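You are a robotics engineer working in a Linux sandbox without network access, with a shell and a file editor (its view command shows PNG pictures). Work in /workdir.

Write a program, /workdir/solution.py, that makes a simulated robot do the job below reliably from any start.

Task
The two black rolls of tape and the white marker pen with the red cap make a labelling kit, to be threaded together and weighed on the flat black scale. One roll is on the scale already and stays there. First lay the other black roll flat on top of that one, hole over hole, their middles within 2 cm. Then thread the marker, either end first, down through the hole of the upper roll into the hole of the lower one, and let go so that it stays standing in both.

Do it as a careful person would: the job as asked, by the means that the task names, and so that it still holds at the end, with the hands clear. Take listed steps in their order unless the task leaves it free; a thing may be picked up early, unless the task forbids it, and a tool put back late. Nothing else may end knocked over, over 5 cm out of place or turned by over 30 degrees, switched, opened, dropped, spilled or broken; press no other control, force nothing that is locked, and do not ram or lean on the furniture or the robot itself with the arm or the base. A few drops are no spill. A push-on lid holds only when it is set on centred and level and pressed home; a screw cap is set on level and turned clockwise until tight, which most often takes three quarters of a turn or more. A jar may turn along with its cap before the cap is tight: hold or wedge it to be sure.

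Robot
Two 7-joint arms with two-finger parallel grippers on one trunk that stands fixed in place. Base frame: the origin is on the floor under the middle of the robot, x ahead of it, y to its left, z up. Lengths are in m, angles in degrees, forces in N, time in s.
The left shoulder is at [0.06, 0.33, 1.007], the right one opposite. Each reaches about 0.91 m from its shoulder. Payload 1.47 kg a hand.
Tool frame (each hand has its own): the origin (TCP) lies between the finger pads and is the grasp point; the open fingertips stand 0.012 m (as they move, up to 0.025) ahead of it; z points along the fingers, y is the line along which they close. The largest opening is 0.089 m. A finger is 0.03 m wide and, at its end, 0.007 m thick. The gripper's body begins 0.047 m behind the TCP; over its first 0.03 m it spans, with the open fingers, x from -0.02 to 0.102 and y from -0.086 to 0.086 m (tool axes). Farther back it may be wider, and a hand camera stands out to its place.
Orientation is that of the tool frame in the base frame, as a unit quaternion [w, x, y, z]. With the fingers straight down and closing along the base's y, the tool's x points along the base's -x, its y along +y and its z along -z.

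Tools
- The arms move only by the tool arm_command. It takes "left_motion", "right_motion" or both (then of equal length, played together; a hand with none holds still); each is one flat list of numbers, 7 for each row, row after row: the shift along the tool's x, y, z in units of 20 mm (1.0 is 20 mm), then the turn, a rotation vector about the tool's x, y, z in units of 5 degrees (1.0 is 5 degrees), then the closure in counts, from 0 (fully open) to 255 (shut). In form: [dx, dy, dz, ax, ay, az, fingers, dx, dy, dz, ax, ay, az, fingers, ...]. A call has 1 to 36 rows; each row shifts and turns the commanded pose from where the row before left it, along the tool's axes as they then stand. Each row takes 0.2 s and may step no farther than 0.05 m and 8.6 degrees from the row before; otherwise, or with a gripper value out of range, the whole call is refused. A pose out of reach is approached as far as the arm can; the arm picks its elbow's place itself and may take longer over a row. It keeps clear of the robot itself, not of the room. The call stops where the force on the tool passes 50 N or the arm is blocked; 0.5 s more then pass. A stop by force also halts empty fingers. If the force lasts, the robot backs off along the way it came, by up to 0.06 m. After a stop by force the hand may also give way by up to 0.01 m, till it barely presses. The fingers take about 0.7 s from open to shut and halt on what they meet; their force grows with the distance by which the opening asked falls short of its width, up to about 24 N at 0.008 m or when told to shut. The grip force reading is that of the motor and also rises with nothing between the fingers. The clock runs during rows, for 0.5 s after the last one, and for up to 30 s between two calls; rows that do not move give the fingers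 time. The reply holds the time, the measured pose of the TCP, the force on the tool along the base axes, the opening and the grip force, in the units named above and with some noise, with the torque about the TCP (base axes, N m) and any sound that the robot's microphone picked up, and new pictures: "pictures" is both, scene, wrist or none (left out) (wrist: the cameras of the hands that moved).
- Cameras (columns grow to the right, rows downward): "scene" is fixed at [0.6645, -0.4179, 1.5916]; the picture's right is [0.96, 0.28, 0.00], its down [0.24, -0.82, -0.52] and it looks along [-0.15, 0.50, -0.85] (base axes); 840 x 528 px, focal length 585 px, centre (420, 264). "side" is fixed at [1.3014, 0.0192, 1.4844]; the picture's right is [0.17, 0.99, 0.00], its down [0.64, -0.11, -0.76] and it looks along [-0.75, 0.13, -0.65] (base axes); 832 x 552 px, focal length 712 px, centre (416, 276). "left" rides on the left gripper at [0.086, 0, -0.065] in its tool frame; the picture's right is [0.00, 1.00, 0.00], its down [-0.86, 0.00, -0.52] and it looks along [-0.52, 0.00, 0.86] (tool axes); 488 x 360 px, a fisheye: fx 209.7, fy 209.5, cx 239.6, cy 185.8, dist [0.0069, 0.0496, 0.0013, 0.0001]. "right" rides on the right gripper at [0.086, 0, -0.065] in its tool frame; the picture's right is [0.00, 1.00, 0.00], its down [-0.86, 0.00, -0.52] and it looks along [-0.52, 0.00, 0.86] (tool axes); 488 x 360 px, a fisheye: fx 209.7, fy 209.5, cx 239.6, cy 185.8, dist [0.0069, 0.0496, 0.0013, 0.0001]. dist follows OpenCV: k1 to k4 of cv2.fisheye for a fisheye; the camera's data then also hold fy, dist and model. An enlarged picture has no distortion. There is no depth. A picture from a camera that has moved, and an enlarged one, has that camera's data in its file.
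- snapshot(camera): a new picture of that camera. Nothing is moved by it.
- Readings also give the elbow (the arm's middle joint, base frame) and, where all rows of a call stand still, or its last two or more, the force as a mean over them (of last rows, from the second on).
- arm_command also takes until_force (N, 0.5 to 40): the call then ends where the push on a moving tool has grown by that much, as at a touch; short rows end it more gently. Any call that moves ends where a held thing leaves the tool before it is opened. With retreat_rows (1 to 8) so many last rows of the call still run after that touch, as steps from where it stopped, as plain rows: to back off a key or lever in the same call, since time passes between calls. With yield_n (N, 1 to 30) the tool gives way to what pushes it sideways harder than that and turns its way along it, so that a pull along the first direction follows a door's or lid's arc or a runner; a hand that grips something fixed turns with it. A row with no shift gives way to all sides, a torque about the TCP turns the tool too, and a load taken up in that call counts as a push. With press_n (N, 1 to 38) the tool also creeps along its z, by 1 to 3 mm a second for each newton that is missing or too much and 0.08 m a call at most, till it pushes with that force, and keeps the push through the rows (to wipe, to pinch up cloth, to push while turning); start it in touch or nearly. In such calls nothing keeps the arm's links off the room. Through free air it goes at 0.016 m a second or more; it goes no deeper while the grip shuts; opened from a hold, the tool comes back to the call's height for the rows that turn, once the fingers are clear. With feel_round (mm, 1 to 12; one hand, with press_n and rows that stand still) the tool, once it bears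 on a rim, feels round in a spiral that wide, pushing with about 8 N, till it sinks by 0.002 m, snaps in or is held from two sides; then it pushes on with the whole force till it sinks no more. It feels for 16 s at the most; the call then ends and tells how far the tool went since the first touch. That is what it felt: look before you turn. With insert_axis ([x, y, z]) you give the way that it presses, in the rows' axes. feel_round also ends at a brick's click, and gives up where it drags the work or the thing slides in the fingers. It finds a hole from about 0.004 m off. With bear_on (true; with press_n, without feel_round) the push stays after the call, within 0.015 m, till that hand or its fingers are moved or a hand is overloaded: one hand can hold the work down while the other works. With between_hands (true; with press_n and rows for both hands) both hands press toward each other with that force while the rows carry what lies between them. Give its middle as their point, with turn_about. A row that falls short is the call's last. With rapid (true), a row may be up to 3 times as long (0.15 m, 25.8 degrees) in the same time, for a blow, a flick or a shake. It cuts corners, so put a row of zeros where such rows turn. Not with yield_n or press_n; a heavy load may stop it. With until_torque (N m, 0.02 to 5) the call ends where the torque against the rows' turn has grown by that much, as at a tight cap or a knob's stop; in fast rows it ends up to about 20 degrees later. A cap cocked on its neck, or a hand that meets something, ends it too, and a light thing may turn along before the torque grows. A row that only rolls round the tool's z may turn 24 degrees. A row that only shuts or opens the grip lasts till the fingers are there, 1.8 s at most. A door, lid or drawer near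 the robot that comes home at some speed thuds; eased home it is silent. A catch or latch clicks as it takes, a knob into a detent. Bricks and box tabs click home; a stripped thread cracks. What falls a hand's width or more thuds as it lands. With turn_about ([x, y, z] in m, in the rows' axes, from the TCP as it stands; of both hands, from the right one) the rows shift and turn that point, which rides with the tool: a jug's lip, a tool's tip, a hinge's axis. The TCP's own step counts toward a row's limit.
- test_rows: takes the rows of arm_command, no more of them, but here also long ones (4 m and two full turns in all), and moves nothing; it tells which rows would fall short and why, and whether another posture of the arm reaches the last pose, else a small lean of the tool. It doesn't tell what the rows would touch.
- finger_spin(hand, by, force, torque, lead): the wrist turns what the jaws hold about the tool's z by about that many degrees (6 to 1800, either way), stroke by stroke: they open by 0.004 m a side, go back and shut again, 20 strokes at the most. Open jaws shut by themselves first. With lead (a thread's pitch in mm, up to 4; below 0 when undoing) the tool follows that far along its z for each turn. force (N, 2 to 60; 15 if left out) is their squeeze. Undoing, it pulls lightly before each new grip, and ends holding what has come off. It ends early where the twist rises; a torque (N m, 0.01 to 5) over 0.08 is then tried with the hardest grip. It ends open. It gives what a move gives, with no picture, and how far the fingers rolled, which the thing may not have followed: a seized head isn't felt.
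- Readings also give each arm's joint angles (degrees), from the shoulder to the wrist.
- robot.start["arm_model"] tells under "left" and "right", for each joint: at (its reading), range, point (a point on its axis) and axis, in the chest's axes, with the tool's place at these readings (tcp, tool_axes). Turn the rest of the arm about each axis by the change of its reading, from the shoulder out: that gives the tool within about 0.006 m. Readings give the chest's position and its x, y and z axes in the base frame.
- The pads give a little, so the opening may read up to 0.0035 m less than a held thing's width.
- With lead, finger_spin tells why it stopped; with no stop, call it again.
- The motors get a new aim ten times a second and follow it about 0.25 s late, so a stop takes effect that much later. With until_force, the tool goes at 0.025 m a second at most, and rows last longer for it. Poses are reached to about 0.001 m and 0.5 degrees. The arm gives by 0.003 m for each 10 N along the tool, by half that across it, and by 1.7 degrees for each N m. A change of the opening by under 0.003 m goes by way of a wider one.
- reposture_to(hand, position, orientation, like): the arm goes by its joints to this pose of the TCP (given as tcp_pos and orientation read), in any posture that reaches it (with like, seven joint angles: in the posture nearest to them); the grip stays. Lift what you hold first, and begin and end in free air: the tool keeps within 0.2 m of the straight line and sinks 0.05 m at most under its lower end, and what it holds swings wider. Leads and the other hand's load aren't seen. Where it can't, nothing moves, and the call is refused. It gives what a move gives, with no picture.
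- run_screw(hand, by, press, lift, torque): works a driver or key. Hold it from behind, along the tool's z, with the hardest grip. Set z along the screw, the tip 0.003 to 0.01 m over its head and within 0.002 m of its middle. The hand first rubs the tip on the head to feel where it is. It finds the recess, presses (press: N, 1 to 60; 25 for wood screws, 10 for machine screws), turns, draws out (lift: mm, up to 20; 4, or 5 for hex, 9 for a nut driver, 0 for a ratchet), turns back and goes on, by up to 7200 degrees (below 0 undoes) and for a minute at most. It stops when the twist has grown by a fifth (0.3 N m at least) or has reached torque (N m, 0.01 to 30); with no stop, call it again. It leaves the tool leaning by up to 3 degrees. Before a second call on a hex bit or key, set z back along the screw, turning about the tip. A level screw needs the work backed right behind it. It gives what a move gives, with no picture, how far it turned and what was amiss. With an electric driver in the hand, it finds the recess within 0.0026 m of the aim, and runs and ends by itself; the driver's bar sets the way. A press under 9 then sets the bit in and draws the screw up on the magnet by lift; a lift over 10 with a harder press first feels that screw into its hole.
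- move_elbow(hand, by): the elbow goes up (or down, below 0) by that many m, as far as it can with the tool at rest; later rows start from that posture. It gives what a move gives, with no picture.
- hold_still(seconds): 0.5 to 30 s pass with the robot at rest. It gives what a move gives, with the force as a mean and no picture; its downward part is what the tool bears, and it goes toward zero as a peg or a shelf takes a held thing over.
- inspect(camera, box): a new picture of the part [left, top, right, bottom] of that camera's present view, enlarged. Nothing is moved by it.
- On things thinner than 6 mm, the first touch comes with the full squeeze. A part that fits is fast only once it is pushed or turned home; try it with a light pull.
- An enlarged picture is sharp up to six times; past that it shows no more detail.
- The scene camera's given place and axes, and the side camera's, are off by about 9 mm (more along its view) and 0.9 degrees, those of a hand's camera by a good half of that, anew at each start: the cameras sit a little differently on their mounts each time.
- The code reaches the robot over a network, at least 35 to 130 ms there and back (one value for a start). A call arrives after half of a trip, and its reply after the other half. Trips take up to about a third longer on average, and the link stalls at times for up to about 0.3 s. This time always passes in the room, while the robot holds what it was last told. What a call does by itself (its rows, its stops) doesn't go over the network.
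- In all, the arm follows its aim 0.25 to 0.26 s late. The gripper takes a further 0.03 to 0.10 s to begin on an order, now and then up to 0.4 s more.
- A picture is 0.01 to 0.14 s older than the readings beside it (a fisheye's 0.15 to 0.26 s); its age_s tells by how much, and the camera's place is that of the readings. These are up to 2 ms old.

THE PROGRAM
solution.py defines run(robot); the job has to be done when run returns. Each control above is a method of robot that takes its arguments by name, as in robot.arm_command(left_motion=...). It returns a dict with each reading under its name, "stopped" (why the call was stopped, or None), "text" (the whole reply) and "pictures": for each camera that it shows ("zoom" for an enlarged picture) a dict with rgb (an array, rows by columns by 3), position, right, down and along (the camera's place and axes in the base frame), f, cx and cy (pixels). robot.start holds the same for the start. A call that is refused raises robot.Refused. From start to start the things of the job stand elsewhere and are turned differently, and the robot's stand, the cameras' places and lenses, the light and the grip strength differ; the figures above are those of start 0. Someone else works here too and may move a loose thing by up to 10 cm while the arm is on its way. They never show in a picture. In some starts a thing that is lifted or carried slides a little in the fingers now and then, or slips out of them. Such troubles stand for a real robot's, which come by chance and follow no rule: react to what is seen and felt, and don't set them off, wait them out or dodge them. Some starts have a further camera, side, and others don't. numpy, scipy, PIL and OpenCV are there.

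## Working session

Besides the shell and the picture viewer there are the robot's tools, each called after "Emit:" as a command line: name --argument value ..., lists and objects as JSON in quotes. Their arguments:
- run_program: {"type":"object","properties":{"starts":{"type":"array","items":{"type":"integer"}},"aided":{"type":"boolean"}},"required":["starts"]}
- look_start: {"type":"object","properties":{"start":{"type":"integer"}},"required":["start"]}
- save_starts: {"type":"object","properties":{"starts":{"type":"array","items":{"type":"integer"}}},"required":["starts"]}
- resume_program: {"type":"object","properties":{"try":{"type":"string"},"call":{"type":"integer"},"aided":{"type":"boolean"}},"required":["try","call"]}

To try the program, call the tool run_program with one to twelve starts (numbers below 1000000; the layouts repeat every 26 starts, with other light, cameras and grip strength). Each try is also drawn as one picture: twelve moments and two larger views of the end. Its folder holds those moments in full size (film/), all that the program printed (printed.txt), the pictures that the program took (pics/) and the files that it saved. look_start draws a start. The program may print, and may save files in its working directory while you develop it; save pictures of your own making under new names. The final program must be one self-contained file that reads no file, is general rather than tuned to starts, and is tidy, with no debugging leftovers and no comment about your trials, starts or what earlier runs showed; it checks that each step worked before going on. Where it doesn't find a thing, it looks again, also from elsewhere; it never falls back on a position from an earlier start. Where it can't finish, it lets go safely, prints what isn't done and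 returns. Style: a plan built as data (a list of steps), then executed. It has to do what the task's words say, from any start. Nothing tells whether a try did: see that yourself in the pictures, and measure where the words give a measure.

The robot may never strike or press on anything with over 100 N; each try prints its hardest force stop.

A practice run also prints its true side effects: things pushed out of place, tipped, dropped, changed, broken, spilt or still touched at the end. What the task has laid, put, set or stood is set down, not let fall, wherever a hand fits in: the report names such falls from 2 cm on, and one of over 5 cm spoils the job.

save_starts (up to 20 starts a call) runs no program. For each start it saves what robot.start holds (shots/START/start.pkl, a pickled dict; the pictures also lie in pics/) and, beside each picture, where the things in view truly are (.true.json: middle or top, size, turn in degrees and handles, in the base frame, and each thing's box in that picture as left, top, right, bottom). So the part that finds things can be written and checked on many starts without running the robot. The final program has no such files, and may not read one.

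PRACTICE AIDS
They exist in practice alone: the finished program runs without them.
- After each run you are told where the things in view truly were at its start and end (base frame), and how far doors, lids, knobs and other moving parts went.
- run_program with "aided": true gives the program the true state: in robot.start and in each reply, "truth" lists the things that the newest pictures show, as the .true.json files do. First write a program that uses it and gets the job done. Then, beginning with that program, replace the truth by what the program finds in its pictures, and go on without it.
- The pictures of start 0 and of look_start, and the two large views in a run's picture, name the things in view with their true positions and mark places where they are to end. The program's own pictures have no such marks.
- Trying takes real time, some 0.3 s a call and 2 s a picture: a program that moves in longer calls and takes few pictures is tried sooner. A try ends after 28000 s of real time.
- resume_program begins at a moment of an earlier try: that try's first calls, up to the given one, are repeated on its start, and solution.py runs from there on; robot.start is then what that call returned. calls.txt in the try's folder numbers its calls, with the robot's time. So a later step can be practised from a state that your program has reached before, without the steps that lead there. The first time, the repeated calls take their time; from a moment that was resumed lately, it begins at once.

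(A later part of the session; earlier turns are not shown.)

```bash
cd /workdir && cat src/c_fit.py src/d_room.py
```

```text
def fit_roll(view, guess):
    """The roll's pose from the outer edge of its core, or None if no such edge is there."""
    image = cv2.GaussianBlur(lightness(view.rgb) + warmth(view.rgb), None, 1.0)
    first, second = across(guess.axis)
    roll, inliers = guess, 0.0

    def posed(values):
        return Thing(guess.at + values[:3], unit(guess.axis + values[3] * first + values[4] * second))

    def misses(values, rays):
        trial = posed(values)
        offset = trial.at - view.pose.at
        hits = rays * ((offset @ trial.axis) / (rays @ trial.axis))[:, None]
        radial = np.linalg.norm(hits - offset, axis=1) - CORE_RADIUS
        return np.concatenate([radial / view.pixel_size(trial.at), values[3:] / 0.3])

    values = np.zeros(5)
    for span in (0.007, 0.004, 0.0015, 0.001):
        radii = CORE_RADIUS + np.linspace(-span, span, 61)
        spokes = roll.at + circle(roll.axis, 72)[:, None] * radii[None, :, None]
        step = max(3 * view.pixel_size(roll.at) / 2, 0.0005) * circle(roll.axis, 72)[:, None]
        drop = view.sample(spokes - step, image) - view.sample(spokes + step, image)
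        weights = np.maximum(drop - 0.8 * drop.max(axis=1, keepdims=True), 1e-9)
        edge = np.einsum("ij,ijk->ik", weights, spokes) / weights.sum(axis=1, keepdims=True)
        rays = (edge - view.pose.at)[(drop.max(axis=1) > 0.25) & view.shows(edge)]
        if len(rays) < 30:
            return None
        fit = least_squares(misses, values, args=(rays,), loss="cauchy", f_scale=0.7,
                            x_scale=[1e-3, 1e-3, 1e-3, 0.05, 0.05])
        values, roll = fit.x, posed(fit.x)
        inliers = np.sum(np.abs(fit.fun[:-2]) < 1.0) / 72
    return Thing(roll.at, roll.axis, inliers) if inliers > 0.55 else None


def pen_edge_rates(view, middles, axes, step, hidden):
    """How strongly the picture shows the outline and colour borders of each marker pose."""
    blur = max(0.7, 0.6 * step / view.pixel_size(middles[0]))
    rgb = cv2.GaussianBlur(view.rgb, None, blur)
    red, light = np.clip(redness(rgb) / 0.45, 0, 1), lightness(rgb)
    side = unit(np.cross(axes, view.pose.at - middles))[:, None]
    front = np.cross(side, axes[:, None])

    def centres(stations):
        return middles[:, None] + axes[:, None] * np.asarray(stations)[None, :, None]

    def contrast(image, points, outward, scale):
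        change = view.sample(points - step * outward, image) - view.sample(points + step * outward, image)
        return (np.tanh(change / scale) * (view.shows(points) & ~hidden(points))).sum(axis=1)

    def outline(image, stations, radius, scale):
        return sum(contrast(image, centres(stations) + radius * way, way, scale) for way in (side, -side))

    def border(image, station, radius, way, scale, facing=1.0):
        arc = np.array([-0.5, -0.25, 0.0, 0.25, 0.5])[None, :, None]
        points = centres([station]) + radius * (side * arc + facing * front * np.sqrt(1 - arc ** 2))
        return contrast(image, points, way * axes[:, None], scale)

    def end(way, radius):
        beyond = way * np.sum((view.pose.at - middles) * axes, axis=1) > PEN_HALF
        return border(red, way * PEN_HALF, radius, way, 1.0, np.where(beyond, -1.0, 1.0)[:, None, None])

    return (outline(red, np.linspace(-0.061, -0.023, 9), CAP_RADIUS, 1.0)
            + outline(light, np.linspace(-0.013, 0.058, 15), PEN_RADIUS, 0.5)
            + outline(red, [0.063, 0.065], PEN_RADIUS, 1.0)
            + border(red, CAP_EDGE, CAP_RADIUS, 1, 1.0) + border(light, BAND_EDGE, PEN_RADIUS, -1, 0.8)
            + border(red, PLUG_EDGE, PEN_RADIUS, -1, 1.0) + end(1, PEN_RADIUS) + end(-1, 0.007))


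def fit_pen(view, guess, spread, hidden=lambda points: np.zeros(points.shape[:-1], bool)):
    """The marker's pose near a guess. Spread: shifts along it, sideways, and toward the camera,
    then its turns sideways and toward the camera."""
    side = unit(np.cross(guess.axis, view.pose.at - guess.at))
    frame = np.array([guess.axis, side, np.cross(side, guess.axis)])
    spread = np.array(spread)

    def poses(trials):
        return guess.at + trials[:, :3] @ frame, unit(guess.axis + trials[:, 3:] @ frame[1:])

    def rate(trials, step):
        return pen_edge_rates(view, *poses(trials), step, hidden) - 0.15 * np.sum((trials / spread) ** 2, axis=1)

    rough, _ = climb(lambda trials: rate(trials, 0.002), spread, 5, 1500)
    narrow = np.minimum(spread, [0.0015, 0.0006, 0.003, 0.015, 0.05])
    step = max(0.0005, 1.5 * view.pixel_size(guess.at))
    fine, score = climb(lambda trials: rate(rough + trials, step), narrow, 8, 400)
    return Thing(*(part[0] for part in poses((rough + fine)[None])), score)


def solve_mount(pictures, cores):
    """A hand camera's mounting error from several sights of one core (in each camera's axes).
    Also gives the core's place and the largest disagreement between the sights."""
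    cameras = [View(picture).pose for picture in pictures]

    def errors(values):
        return np.array([(camera.inward(values[6:]) - values[:3]) @ turn(values[3:6]) - core
                         for camera, core in zip(cameras, cores)])

    def misses(values):
        error, sight = errors(values), unit(np.array(cores))
        depth = np.sum(error * sight, axis=1, keepdims=True) * sight
        return np.concatenate([((error - depth) / 0.0002 + depth / 0.0006).ravel(),
                               values[:3] / 0.004, values[3:6] / 0.009])

    first = np.concatenate([np.zeros(6), cameras[0].outward(cores[0])])
    values = least_squares(misses, first, x_scale=1e-3).x
    return values[:6], values[6:], float(np.linalg.norm(errors(values), axis=1).max())


# ---------------------------------------------------------------------------- free space

def fingertip(opening):
    """How far the fingertips stand ahead of the TCP; they swing forward as they close."""
    return np.sqrt(0.055 ** 2 - (opening / 2 - 0.009) ** 2) - 0.0296


def hand_points(opening):
    """Points on the hand's surface in the tool frame."""
    tip, half = fingertip(opening), opening / 2
    finger = [(x, half + out, tip - back) for x in (-FINGER_HALF, 0, FINGER_HALF)
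              for out, back in ((0, 0), (0.007, 0), (0.007, 0.01), (0.014, 0.014), (0.015, 0.028),
                                (0.018, 0.043))]
    links = [(x, y, z) for x in (-0.009, 0.009)
             for y, z in ((half + 0.035, tip - 0.058), (0.065 + half / 2, -0.05 - half * 0.4))]
    body = [(x * depth, y, z) for x in (-1, 1) for y in (0.01, 0.053)
            for depth, z in ((0.024, -0.047), (0.032, -0.1), (0.04, -0.15))]
    wrist = [(x * 0.045, 0.035, z) for x in (-1, 1) for z in (-0.2, -0.26)]
    fittings = [(-0.056, 0.018, -0.08), (-0.056, 0.018, -0.125), (0.098, 0.013, -0.058),
                (0.11, 0.013, -0.08), (0.076, 0.013, -0.072)]
    points = np.array(finger + links + body + wrist + fittings)
    return np.vstack([points, points * [1, -1, 1]])


def roll_points(roll):
    rim = roll.at + ROLL_RADIUS * circle(roll.axis, 16)
    return np.vstack([rim, rim - ROLL_HEIGHT * roll.axis])


def pen_hull(pen):
    rim = pen.at + (CAP_RADIUS + 0.001) * circle(pen.axis, 6)
    return np.vstack([rim + station * pen.axis for station in np.linspace(-PEN_HALF, PEN_HALF, 5)])


def bare_bench(view, seeds):
    """Mask of the plain surface that spreads from the seeds, across the painted line too."""
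    rgb = cv2.GaussianBlur(view.rgb, None, 1.2)
    light = lightness(rgb)
    tint = np.log(rgb + 12) - light[..., None]
    slope = np.hypot(*np.gradient(light)) + np.hypot(*np.gradient(tint[..., 0] - tint[..., 2]))
    columns, rows = view.project(seeds[view.shows(seeds)]).astype(int).T
    plain = slope[rows, columns] < 0.012
    if plain.sum() < 8:
        return np.zeros(light.shape, np.uint8)
    rows, columns = rows[plain], columns[plain]
    shade = light - np.quantile(light[rows, columns], 0.6)
    hue = np.linalg.norm(tint - np.median(tint[rows, columns], axis=0), axis=-1)
    grey = (slope < 0.022) & (hue < 0.09) & (shade > -0.6) & (shade < 0.3)
    yellow = (tint[..., :2].min(axis=-1) - tint[..., 2] > 0.35) & (shade > -0.3) & (redness(rgb) < 0.25)
    mask = grey.astype(np.uint8) | cv2.dilate(yellow.astype(np.uint8), np.ones((9, 9), np.uint8))
    mask = cv2.morphologyEx(mask, cv2.MORPH_OPEN, np.ones((5, 5), np.uint8))
    count, labels = cv2.connectedComponents(mask, connectivity=4)
    seeded = np.bincount(labels[rows, columns], minlength=count) >= max(3, 0.08 * len(rows))
    seeded[0] = False
    return cv2.morphologyEx(seeded[labels].astype(np.uint8), cv2.MORPH_CLOSE, np.ones((3, 3), np.uint8))


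class Room:
    """What is known of the bench. A place counts as free where a camera saw bare bench behind it."""

    def __init__(self):
        self.bench = BENCH_GUESS
        self.base = self.roll = self.pen = None
        self.seeds = np.zeros((0, 2))
        self.sights = []
        self.front, self.right_end = np.inf, np.inf

    def grid(self, height):
        return level_grid(self.bench + height, np.arange(0.3, 1.05, 0.002), np.arange(-0.7, 0.7, 0.002))

    def sow_seeds(self):
        """Mark places that are mostly bare bench: around the loose things and between the things."""
        places = np.array([self.base.at, self.pen.at, self.roll.at])
        between = [a + part * (b - a) for a, b in zip(places, np.roll(places, 1, axis=0))
                   for part in np.linspace(0, 1, 25)]
        seeds = np.vstack([between] + [place + radius * circle(UP, 24) for place in places[1:]
                                       for radius in (0.055, 0.085)])[:, :2]
        seeds = seeds[np.linalg.norm(seeds - self.base.at[:2], axis=1) > SCALE_RADIUS - 0.02]
        self.seeds = np.vstack([self.seeds, seeds])

    def add(self, view, doubt=0.0, wanted=None):
        """Take in a picture whose camera may be off by doubt; wanted outlines the thing to grasp."""
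        mask = bare_bench(view, np.column_stack([self.seeds, np.full(len(self.seeds), self.bench)]))
        if not mask.any():
            return
        places = self.grid(0.0)[::4, ::4]
        bare = places[view.sample(places, mask) > 0]
        if len(bare) > 200:
            self.front = min(self.front, np.quantile(bare[:, 0], 0.005) + doubt)
            self.right_end = min(self.right_end, np.quantile(bare[:, 1], 0.005) + doubt)
        if wanted is not None:
            outline = cv2.convexHull(np.clip(view.project(wanted), -999, 1999).astype(np.int32))
            cv2.fillConvexPoly(mask, outline, 1)
            cv2.polylines(mask, [outline], True, 1, 9 + int(0.006 / view.pixel_size(wanted[0])))
        mask[[0, -1]] = mask[:, [0, -1]] = 0
        depth = cv2.distanceTransform(mask, cv2.DIST_L2, 5) - cv2.distanceTransform(1 - mask, cv2.DIST_L2, 5)
        self.sights.append((view, depth, doubt))

    def seen_free(self, points):
        """How far each point is from anything but bare bench, in the picture that shows it best."""
        free = np.full(points.shape[:-1], -0.02)
        for view, depth, doubt in self.sights:
            size = np.linalg.norm(points - view.pose.at, axis=-1) / view.picture["f"]
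            free = np.maximum(free, np.where(view.shows(points), view.sample(points, depth) * size - doubt, -1))
        return free

    def beyond_end(self, points):
        """How far points stand out past the bench's right end, where its frame rises."""
        limit = min(self.right_end + 0.04, self.base.at[1] - 0.11)
        front = self.front if np.isfinite(self.front) else self.base.at[0] - 0.25
        return np.minimum(limit - points[..., 1], points[..., 0] - front + 0.03)

    def from_things(self, points, wanted):
        """Distance of points from the rolls and the marker, other than the wanted one."""
        gaps = [np.full(points.shape[:-1], 1.0)]
        for roll in (self.base, self.roll):
            if roll is not None and roll is not wanted:
                offset = points - roll.at
                gaps.append(np.maximum(np.linalg.norm(offset[..., :2], axis=-1) - ROLL_RADIUS, offset[..., 2]))
        if self.pen is not None and self.pen is not wanted:
            offset = points - self.pen.at
            along = np.clip(offset @ self.pen.axis, -PEN_HALF, PEN_HALF)[..., None]
            gaps.append(np.linalg.norm(offset - along * self.pen.axis, axis=-1) - CAP_RADIUS)
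        return np.min(gaps, axis=0)

    def risk(self, poses, shape, wanted=None):
        """For each pose of a shape (points in the tool frame), a cost for what it might touch."""
        points = np.array([pose.outward(shape) for pose in poses])
        height = points[..., 2] - self.bench
        free = self.seen_free(points)
        free[points[..., 0] < self.front] = 1.0
        over_scale = np.linalg.norm(points[..., :2] - self.base.at[:2], axis=-1) < SCALE_RADIUS
        free[over_scale] = np.maximum(free, height - SCALE_HEIGHT - 0.008)[over_scale]
        odds = np.interp(height, [0.025, 0.04, 0.07, 0.1, 0.15], [1.0, 0.55, 0.4, 0.15, 0.0])
        unknown = odds * np.interp(free, [-0.008, 0.0, 0.005, 0.03], [6.0, 3.0, 0.8, 0.0])
        known = np.interp(self.from_things(points, wanted), [-0.005, 0.002, 0.015], [12.0, 3.0, 0.0])
        barred = 20.0 * ((height < 0) | (self.beyond_end(points) > 0))
        costs = unknown + known + barred
        return 0.6 * costs.max(axis=1) + 4 * costs.mean(axis=1)
```

```bash
cd /workdir && cat src/e_arm.py src/f_job.py
```

```text
# ---------------------------------------------------------------------------- arms

class Chain:
    """Kinematics of one arm, for many postures at a time."""

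    def __init__(self, start, hand):
        model = start["arm_model"][hand]
        chest = Pose(np.array(start["chest position"]), np.array(start["chest axes"]).T)
        self.rest = np.radians(model["at"])
        self.low, self.high = np.radians(model["range"]).T
        self.pivots = chest.outward(np.array(model["point"]))
        self.hinges = unit(np.array(model["axis"]) @ chest.axes.T)
        self.tool = Pose(chest.outward(np.array(model["tcp"])), chest.axes @ np.array(model["tool_axes"]).T)
        self.shoulder = self.pivots[0]

    def forward(self, joints):
        """Tool places and axes, and each joint's pivot and hinge."""
        rotation, shift = np.tile(np.eye(3), (len(joints), 1, 1)), np.zeros((len(joints), 3))
        pivots, hinges = [], []
        for pivot, hinge, angle in zip(self.pivots, self.hinges, (joints - self.rest).T):
            pivots.append(rotation @ pivot + shift)
            hinges.append(rotation @ hinge)
            skew, angle = np.cross(np.eye(3), hinge), angle[:, None, None]
            rotation = rotation @ (np.eye(3) + np.sin(angle) * skew + (1 - np.cos(angle)) * (skew @ skew))
            shift = pivots[-1] - rotation @ pivot
        return rotation @ self.tool.at + shift, rotation @ self.tool.axes, np.stack(pivots, 1), np.stack(hinges, 1)

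    def poses(self, joints):
        return [Pose(at, axes) for at, axes in zip(*self.forward(joints)[:2])]

    def inverse(self, at, axes, joints, rounds):
        """Joints for the given tool poses, from the given joints on, and what they miss by."""
        for _ in range(rounds):
            now_at, now_axes, pivots, hinges = self.forward(joints)
            error = np.hstack([at - now_at, 0.15 * np.cross(now_axes, axes, axis=1).sum(axis=2)])
            slopes = np.concatenate([np.cross(hinges, now_at[:, None] - pivots), 0.3 * hinges], axis=2)
            normal = slopes.transpose(0, 2, 1) @ slopes + 3e-4 * np.eye(6)
            change = (slopes @ np.linalg.solve(normal, error[..., None]))[..., 0]
            change *= np.minimum(1, 0.4 / (np.abs(change).max(axis=1, keepdims=True) + 1e-9))
            joints = np.clip(joints + change, self.low + 0.1, self.high - 0.1)
        return joints, np.linalg.norm(at - now_at, axis=1) + 0.2 * np.linalg.norm(axes - now_axes, axis=(1, 2))

    def strain(self, joints, room):
        """A cost for postures near a limit, stretched out, or with elbow or wrist badly placed."""
        pivots = self.forward(joints)[2]
        elbow, wrist = pivots[:, 3], pivots[:, 4]
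        margins = np.degrees(np.minimum(joints - self.low, self.high - joints))
        shortfalls = [np.maximum(0, 1 - margins / 35).sum(axis=1) * 2,
                      (np.linalg.norm(wrist - self.shoulder, axis=1) - 0.6) / 0.035,
                      (self.shoulder[2] + 0.06 - elbow[:, 2]) / 0.1,
                      (0.14 - elbow[:, 1] * np.sign(self.shoulder[1])) / 0.06,
                      (room.bench + 0.15 - wrist[:, 2]) / 0.035,
                      (room.beyond_end(wrist) + 0.06) / 0.015,
                      (room.beyond_end((wrist + elbow) / 2 + [0.06, 0, 0]) + 0.06) / 0.015,
                      0.8 - np.abs(np.degrees(joints[:, 5])) / 25,
                      (40 - np.degrees(joints[:, 3])) / 15]
        return np.sum(np.maximum(0, shortfalls) ** 2, axis=0)

    def postures(self, courses, now, room, tries=14):
        """For each course (a list of poses), first postures and their costs, best first.
        The cost is infinite where the arm cannot follow the course from that posture."""
        random = np.random.default_rng(1)
        seeds = np.radians([0, 30, 0, 95, 0, 30, 0] + random.normal(size=(tries, 7)) * [25, 15, 30, 15, 70, 40, 90])
        seeds[0] = now
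        joints, worst, first = np.tile(seeds, (len(courses), 1)), 0.0, None
        for poses in zip(*courses):
            at = np.repeat([pose.at for pose in poses], tries, axis=0)
            axes = np.repeat([pose.axes for pose in poses], tries, axis=0)
            joints, miss = self.inverse(at, axes, joints, 40 if first is None else 14)
            first = joints if first is None else first
            worst = np.maximum(worst, np.where(miss < 0.001, self.strain(joints, room), np.inf))
        costs = (worst + 0.07 * np.abs(first - now).sum(axis=1)).reshape(-1, tries)
        order = np.argsort(costs, axis=1)
        return (np.take_along_axis(first.reshape(-1, tries, 7), order[..., None], axis=1),
                np.take_along_axis(costs, order, axis=1))


class Arm:
    """One arm with its gripper and camera."""

    def __init__(self, robot, name, room):
        self.robot, self.name, self.room = robot, name, room
        self.chain = Chain(robot.start, name)
        self.readings = robot.start
        self.goal = self.pose
        self.opening = MAX_OPENING
        self.lens = robot.start["pictures"][name]
        self.camera_axes = self.pose.axes.T @ View(self.lens).pose.axes
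        self.mount, self.calibrated = np.zeros(6), False
        self.load, self.load_shape, self.load_width = None, np.zeros((0, 3)), 0.0
        self.settled, self.parked = True, False

    @property
    def pose(self):
        w, x, y, z = self.readings[f"{self.name}_orientation"]
        return Pose(np.array(self.readings[f"{self.name}_tcp_pos"]), Rotation.from_quat([x, y, z, w]).as_matrix())

    @property
    def joints(self):
        return np.radians(self.readings[f"{self.name}_joint angles"])

    @property
    def width(self):
        return self.readings[f"{self.name}_grip_width"]

    @property
    def shape(self):
        return np.vstack([hand_points(max(self.width, 0.0)), self.load_shape])

    def bearing(self, point):
        return azimuth_of(point - self.chain.shoulder)

    def postures(self, courses, tries=14):
        return self.chain.postures(courses, self.joints, self.room, tries)

    def take_in(self, reply):
        """Keep a move's readings and notice a load that is gone."""
        self.readings, self.settled, self.parked = reply, False, False
        distance, angle = self.pose.gap(self.goal)
        short = distance > 0.006 or angle > 3
        if reply["stopped"] or short:
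            self.goal = self.pose
        if self.load is not None and self.width < 0.5 * self.load_width:
            self.drop_load()
            raise Slipped(self.pose.at)
        return reply["stopped"] or ("the arm fell short" if short else None)

    def carry(self, thing, outline):
        """Note where the held thing and the points of its outline are now."""
        self.load, self.load_shape = thing.seen_from(self.pose), self.pose.inward(outline)
        return thing

    def drop_load(self):
        self.load, self.load_shape = None, np.zeros((0, 3))

    def rows(self, poses, step, turn_step):
        """Rows that lead from the commanded pose through the poses, and the pose after each."""
        closure = float(np.clip(255 * (1 - self.opening / MAX_OPENING), 0, 255))
        rows, reached = [], [self.goal]
        for pose in poses:
            origin = reached[-1]
            distance, angle = origin.gap(pose)
            count = max(1, int(np.ceil(max(distance / step, angle / turn_step))))
            for part in np.arange(1, count + 1) / count:
                before, after = reached[-1], origin.towards(pose, part)
                spin = Rotation.from_matrix(before.axes.T @ after.axes).as_rotvec(degrees=True)
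                rows.append([*(before.inward(after.at) / 0.02).tolist(), *(spin / 5).tolist(), closure])
                reached.append(after)
        return rows, reached[1:]

    def can_follow(self, poses):
        rows, _ = self.rows(poses, 1.0, 45.0)
        reply = self.robot.test_rows(**{f"{self.name}_motion": sum(rows, [])})
        return "fall short" not in reply["text"]

    def follow(self, poses, step=0.025, **guards):
        """Move on straight lines through the poses; gives the reason if it stopped early."""
        rows, reached = self.rows(poses, step, 6.0)
        for first in range(0, len(rows), 36):
            self.goal = reached[first:first + 36][-1]
            motion = {f"{self.name}_motion": sum(rows[first:first + 36], [])}
            stopped = self.take_in(self.robot.arm_command(**motion, **guards))
            if stopped:
                return stopped
        return None

    def slide(self, *poses, step=0.025):
        stopped = self.follow(poses, step)
        if stopped:
            raise Setback(f"the {self.name} arm did not get there ({stopped})")

    def line_up(self, pose):
        """Go to a pose and take out the error that is left."""
        self.slide(pose, step=0.015)
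        self.rest()
        distance, angle = self.pose.gap(pose)
        if distance > 0.001 or angle > 0.7:
            self.goal = self.pose.towards(pose, 0.3)
            self.slide(pose)

    def lower(self, depth, step=0.002):
        """Go straight down by up to depth; tells whether something was touched."""
        return bool(self.follow([self.goal.moved(-depth * UP)], step, until_force=2.0))

    def rise(self, height):
        """Go straight up until the lowest point of hand and load is that high above the bench."""
        lack = self.room.bench + height - self.goal.outward(self.shape)[:, 2].min()
        if lack > 0.003:
            self.follow([self.goal.moved(min(lack, 0.01) * UP), self.goal.moved(lack * UP)], 0.018)

    def rest(self, seconds=0.5):
        if not self.settled or seconds > 0.5:
            self.take_in(self.robot.hold_still(seconds=seconds))
            self.settled = True

    def grip(self, *openings):
        for self.opening in openings:
            self.follow([self.goal])

    def route(self, joints):
        """Postures on a near straight way to the given one that keeps its height, or None."""
        start, shape = self.joints, self.shape
        ends = self.chain.poses(np.array([start, joints]))
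        end_points = np.array([pose.outward(shape) for pose in ends])
        floor = min(end_points[..., 2].min(), self.room.bench + 0.12) - 0.012
        wall = max(self.room.beyond_end(end_points).max(), 0.0) + 0.005
        for legs, arch, inward in ((1, 0, 0), (2, 0.01, 0), (3, 0.02, 0), (4, 0.04, 0), (5, 0.04, 0.1)):
            parts = np.linspace(0, 1, legs + 1)[:, None]
            stops = start + parts * (joints - start)
            bow = np.sin(np.pi * parts) * [-inward, inward, arch]
            stops[1:-1] = self.chain.inverse(ends[0].at + parts * (ends[1].at - ends[0].at) + bow,
                                             self.chain.forward(stops)[1], stops, 15)[0][1:-1]
            ways = [self.chain.poses(np.linspace(a, b, 11)) for a, b in zip(stops, stops[1:])]
            points = np.array([pose.outward(shape) for way in ways for pose in way])
            places = np.array([[pose.at for pose in way] for way in ways])
            stray = places - np.linspace(places[:, 0], places[:, -1], 11, axis=1)
            if (points[..., 2].min() > floor and self.room.beyond_end(points).max() < wall
                    and stray[..., 2].min() > -0.035 and np.linalg.norm(stray, axis=-1).max() < 0.07):
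                return stops[1:]
        return None

    def travel(self, pose, *onward):
        """Go through free air to a pose, in a posture from which the onward poses can be followed."""
        for _ in range(3):
            postures, costs = (part[0] for part in self.postures([[pose, *onward]], tries=80))
            before = self.joints
            for joints in postures[np.isfinite(costs)][:25]:
                stops = self.route(joints)
                if stops is not None and self.pass_through(stops, pose):
                    return
                if not np.allclose(before, self.joints, atol=0.02):
                    break
            else:
                break
        raise NoWay(f"the {self.name} arm found no way")

    def pass_through(self, stops, last):
        for joints, pose in zip(stops, self.chain.poses(stops)[:-1] + [last]):
            x, y, z, w = Rotation.from_matrix(pose.axes).as_quat().tolist()
            try:
                reply = self.robot.reposture_to(hand=self.name, position=pose.at.tolist(), orientation=[w, x, y, z],
                                                like=np.degrees(joints).tolist())
            except self.robot.Refused:
                return False
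            self.goal = pose
            stopped = self.take_in(reply)
            if stopped:
                raise Setback(f"the {self.name} arm was stopped on its way ({stopped})")
        return True

    def park(self):
        """Draw the hand back in front of its shoulder, clear of the bench and the other arm."""
        if not self.parked:
            self.rise(0.13)
            self.travel(Pose(self.chain.shoulder + [0.3, 0.2 if self.name == "left" else 0.0, 0.03], aim(0, 0)))
            self.parked = True

    def hides(self, points):
        """Which points the fingers or the gripper's body may hide from the hand's camera."""
        local, camera = self.pose.inward(points), CAMERA_AT + self.camera_axes @ self.mount[:3]

        def crossing(x):
            return camera + (local - camera) * ((camera[0] - x) / np.maximum(camera[0] - local[..., :1], 1e-3))

        near = crossing(FINGER_HALF)
        aside = np.maximum(np.abs(near[..., 1]), np.abs(local[..., 1])) > self.width / 2 - 0.002
        finger = aside & (near[..., 2] < fingertip(self.width) + 0.002) & (np.abs(near[..., 1]) < self.width / 2 + 0.02)
        return (finger & (local[..., 0] < FINGER_HALF)) | (crossing(0.024)[..., 2] < -0.045)

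    def snapshot(self):
        self.rest()
        return View(self.robot.snapshot(camera=self.name)["pictures"][self.name], self.mount)

    def zoom(self, point, radius):
        """An enlarged picture of what lies within radius of the point."""
        self.rest()
        right, down, along = (self.pose.axes @ self.camera_axes).T
        view = View(dict(self.lens, position=self.pose.outward(CAMERA_AT), right=right, down=down, along=along),
                    self.mount)
        rim = view.project(point + radius * circle(unit(point - view.pose.at), 12))
        size = np.array(view.rgb.shape[1::-1])
        low, high = np.clip(rim.min(axis=0), 0, size - 30), np.clip(rim.max(axis=0), 30, size)
        reply = self.robot.inspect(camera=self.name, box=[*low.tolist(), *high.tolist()])
        return View(reply["pictures"]["zoom"], self.mount)


# ---------------------------------------------------------------------------- grasps

@dataclass
class Grasp:
    """A way to take a thing: fingers tilted toward an azimuth, at a height above its underside."""
    arm: Arm
    azimuth: float
    tilt: float
    opening: float
    height: float
    end: float = 0.0  # marker only: +1 if the plug will point down, -1 if the cap will
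    relay: bool = False  # this arm cannot deliver it, and will set it down within better reach

    def on_roll(self, roll):
        axes = aim(self.azimuth, self.tilt)
        behind = min(FINGER_HALF, 0.003 / np.tan(np.radians(self.tilt) + 1e-6))
        corner = (self.height - ROLL_HEIGHT) * UP - behind * heading(self.azimuth)
        lean = swing(UP, roll.axis)
        return Pose(roll.at + lean @ (corner - axes @ [-FINGER_HALF, 0, fingertip(2 * ROLL_RADIUS)]), lean @ axes)

    def on_pen(self, pen):
        way = self.end * pen.axis
        axes = aim(azimuth_of(way), self.tilt + np.degrees(np.arcsin(way[2])))
        corner = pen.at - 0.009 * way + (self.height - CAP_RADIUS) * np.cross(axes[:, 1], way)
        return Pose(corner - axes @ [-FINGER_HALF, 0, fingertip(2 * PEN_RADIUS)], axes)

    def on(self, thing):
        return self.on_pen(thing) if self.end else self.on_roll(thing)

    def resembles(self, other):
        return (self.arm is other.arm and self.end == other.end and abs(self.tilt - other.tilt) < 8
                and angle_between(heading(self.azimuth), heading(other.azimuth)) < 12
                and self.height == other.height)


def holding(load, at, axis, axes):
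    """The tool pose, turned least from the given axes, that gives the load this place and axis."""
    axes = swing(axes @ load.axis, axis) @ axes
    return Pose(at - axes @ load.at, axes)


def pen_upright(load, grasp, tip, azimuth):
    """The tool pose that stands the held marker on a point, the camera on the azimuth's side."""
    return holding(load, tip + PEN_HALF * UP, -grasp.end * UP, aim(azimuth, grasp.tilt - 90))


def roll_level(load, grasp, top, azimuth):
    return holding(load, top, UP, aim(azimuth, grasp.tilt))


# ---------------------------------------------------------------------------- looking

class Eyes:
    """Finds and measures the things, and keeps the room up to date."""

    def __init__(self, robot, room, arms):
        self.robot, self.room, self.arms = robot, room, arms
        self.fixed = [name for name in ("scene", "side") if name in robot.start["pictures"]]

    def clear_way(self, arm):
        for other in self.arms:
            if other is not arm:
                other.park()

    def fixed_views(self):
        return [View(self.robot.snapshot(camera=name)["pictures"][name]) for name in self.fixed]

    def wider_views(self):
        """Sets of pictures for a search, at ever more effort."""
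        yield self.fixed_views()
        self.clear_way(None)
        yield self.fixed_views()
        for arm in self.arms:
            for x, y in ((0.5, 0.25), (0.68, 0.25), (0.68, 0.05), (0.5, 0.05)):
                self.clear_way(arm)
                self.look_at(arm, np.array([x, y * np.sign(arm.chain.shoulder[1]), self.room.bench]), 0.3)
                yield [arm.snapshot()]

    def find_all(self):
        """Place the three things roughly; the roll on the scale is the one with dark around it."""
        room, rolls, pens, shades = self.room, [], [], []
        first = [View(picture) for picture in self.robot.start["pictures"].values()]
        for views in chain([first], self.wider_views()):
            for view in views:
                pens += find_pens(view, room.grid(PEN_RADIUS))
                for roll in find_rolls(view, room.grid(ROLL_HEIGHT + SCALE_HEIGHT / 2)):
                    rings = roll.at + circle(UP, 36)[None] * np.array([0.026, 0.055, 0.07])[:, None, None]
                    light = lightness(view.sample(rings))
                    rolls.append(roll)
                    shades.append(np.quantile(light[1:], 0.35) - np.median(light[0]))
            votes = [Thing(roll.at, UP, sum(other.score for other in rolls if flat_distance(other.at, roll.at) < 0.06)
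                           + roll.score) for roll in rolls]
            pair = distinct(votes, 0.08)[:2]
            if len(pair) == 2 and pens:
                room.base, room.roll = sorted(pair, key=lambda thing: np.mean(
                    [shade for roll, shade in zip(rolls, shades) if flat_distance(roll.at, thing.at) < 0.06]))
                room.base.at[2] = room.bench + SCALE_HEIGHT + ROLL_HEIGHT
                room.roll.at[2] = room.bench + ROLL_HEIGHT
                room.pen = distinct(pens, 0.05)[0]
                room.sow_seeds()
                for view in first:
                    room.add(view, doubt=0.025)
                return
        raise Setback("the rolls and the marker were not all found")

    def look_at(self, arm, point, height=0.25, unlike=()):
        """Bring the camera above a point, turned differently from the poses in unlike."""
        bearing, poses, costs = arm.bearing(point), [], []
        for back, twist, tilt in product((0, 0.04, 0.1, 0.18, 0.28), range(-75, 76, 25), (5, 20, 32, 45)):
            axes = aim(bearing + twist, tilt)
            camera = np.append(point[:2], self.room.bench + height) - back * heading(bearing)
            if angle_between(point - camera, axes @ CAMERA_ALONG) < 36:
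                poses.append(Pose(camera - axes @ CAMERA_AT, axes))
                variety = min([poses[-1].gap(other)[1] for other in unlike] + [50])
                costs.append(12 * back + (abs(tilt - 20) + abs(twist) / 2) / 60 + (50 - variety) / 6)
        costs += arm.postures([[pose] for pose in poses], tries=8)[1][:, 0]
        costs += self.room.risk(poses, hand_points(MAX_OPENING) * 1.05)
        arm.rise(min(0.11, height - 0.13))
        if arm.opening != MAX_OPENING:
            arm.grip(MAX_OPENING)
        for index in np.argsort(costs)[:4]:
            with suppress(NoWay):
                return arm.travel(poses[index])
        raise Setback(f"the {arm.name} camera cannot get a view")

    def rolls_in(self, view, centre, reach):
        """Measured rolls near a point, be they on the bench, on the scale or on one another."""
        xs, ys = (np.arange(middle - reach, middle + reach, 0.0015) for middle in centre[:2])
        levels = self.room.bench + ROLL_HEIGHT + np.array([0, SCALE_HEIGHT, SCALE_HEIGHT + ROLL_HEIGHT])
        rough = [roll for level in levels for roll in find_rolls(view, level_grid(level, xs, ys))]
        rolls = distinct([roll for roll in (fit_roll(view, guess) for guess in rough) if roll], 0.01)
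        for roll in rolls:
            if angle_between(roll.axis, UP) < 9:
                roll.axis = UP
        return sorted(rolls, key=lambda roll: np.linalg.norm(roll.at - centre))

    def roll_near(self, arm, place, reach):
        rolls = self.rolls_in(arm.zoom(place, reach + ROLL_RADIUS), place, reach + ROLL_RADIUS)
        return rolls[0] if rolls and flat_distance(rolls[0].at, place) < reach else None

    def is_base(self, roll):
        offset = roll.at - self.room.base.at
        return np.hypot(*offset[:2]) < 0.03 and abs(offset[2]) < 0.009

    def calibrate(self, arm, place):
        """Find the hand camera's mounting error from four sides of a roll; gives that roll's place."""
        pictures, cores, poses = [], [], []
        for height, reach in ((0.3, 0.13), (0.21, 0.05), (0.21, 0.05), (0.21, 0.05)):
            self.look_at(arm, place, height, poses)
            view = arm.zoom(place, reach)
            rolls = self.rolls_in(view, place, reach)
            if not rolls:
                raise Lost("a roll is not where it was")
            place = rolls[0].at
            poses.append(arm.pose)
            pictures.append(view.picture)
            cores.append(view.pose.inward(place))
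        mount, place, disagreement = solve_mount(pictures, cores)
        if disagreement > 0.002:
            raise Setback("the roll moved while the camera was calibrated on it")
        arm.mount, arm.calibrated = mount, True
        self.room.add(View(pictures[0], mount))
        return place

    def loose_rolls(self, view, centre, reach):
        return [roll for roll in self.rolls_in(view, centre, reach) if not self.is_base(roll)]

    def pens_in(self, view, centre, reach, hidden):
        """Measured markers that lie near a point, on the bench or on the scale."""
        xs, ys = (np.arange(middle - reach, middle + reach, 0.002) for middle in centre[:2])
        levels = self.room.bench + CAP_RADIUS + np.array([0, SCALE_HEIGHT])
        rough = distinct([pen for level in levels for pen in find_pens(view, level_grid(level, xs, ys))], 0.05)
        pens = [fit_pen(view, guess, [0.004, 0.002, 0.01, 0.03, 0.12], hidden) for guess in rough]
        return [self.resting(pen, view) for pen in pens if pen.score > PEN_PROOF]

    def resting(self, pen, view):
        """A marker measured as nearly level with the bench or the scale is taken to lie on it."""
        for level in self.room.bench + CAP_RADIUS + np.array([0, SCALE_HEIGHT]):
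            rays = pen.at + np.outer([-PEN_HALF, PEN_HALF], pen.axis) - view.pose.at
            if np.abs(view.pose.at[2] + rays[:, 2] - level).max() < 0.008:
                ends = view.pose.at + rays * (level - view.pose.at[2]) / rays[:, 2:]
                return Thing(ends.mean(axis=0), unit(ends[1] - ends[0]), pen.score)
        return pen

    def search(self, kind):
        """Find the loose roll or the marker anew, roughly."""
        room = self.room
        for views in self.wider_views():
            if kind == "pen":
                found = [pen for view in views for pen in find_pens(view, room.grid(PEN_RADIUS))]
            else:
                found = [roll for view in views for roll in find_rolls(view, room.grid(ROLL_HEIGHT))
                         if flat_distance(roll.at, room.base.at) > 0.06]
            for thing in distinct(found, 0.06):
                yield thing

    def study(self, arm, kind):
        """Measure the loose roll or the marker from above, and the bench around it."""
        room = self.room
        for guess in chain([getattr(room, kind)], self.search(kind)):
            for _ in range(2):
                self.clear_way(arm)
                self.look_at(arm, guess.at)
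                view = arm.zoom(guess.at, 0.17)
                found = (self.pens_in(view, guess.at, 0.2, arm.hides) if kind == "pen"
                         else self.loose_rolls(view, guess.at, 0.2))
                if not found:
                    break
                centred, guess = flat_distance(found[0].at, guess.at) < 0.05, found[0]
                setattr(room, kind, guess)
                if centred:
                    room.add(view, wanted=pen_hull(guess) if kind == "pen" else roll_points(guess))
                    room.add(arm.snapshot(), doubt=0.003)
                    return guess
        raise Setback(f"the {kind} is nowhere to be seen")

    def held_roll(self, arm):
        """Measure anew how the roll sits in the fingers."""
        guess = arm.load.carried_by(arm.pose)
        view = arm.zoom(guess.at, 0.055)
        first, second = across(guess.axis)
        steps = np.arange(-0.06, 0.06, 0.001)
        grid = guess.at + steps[:, None, None] * first + steps[None, :, None] * second
        for rough in find_rolls(view, grid, guess.axis) + [guess]:
            roll = fit_roll(view, rough)
            if roll and abs(arm.pose.inward(roll.at)[1]) < 0.006 and np.linalg.norm(roll.at - guess.at) < 0.025:
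                return arm.carry(roll, roll_points(roll))
        raise Setback("the roll is not seen in the fingers")

    def held_pen(self, arm, view):
        """Measure anew how the marker sits in the fingers."""
        guess = arm.load.carried_by(arm.pose)
        pens = [fit_pen(view, guess, spread, arm.hides) for spread in
                ([0.003, 0.001, 0.003, 0.015, 0.06], [0.012, 0.001, 0.008, 0.015, 0.25])]
        pen = max(pens, key=lambda pen: pen.score)
        if pen.score < PEN_PROOF:
            raise Setback("the marker is not seen in the fingers")
        return arm.carry(pen, pen_hull(pen))
```

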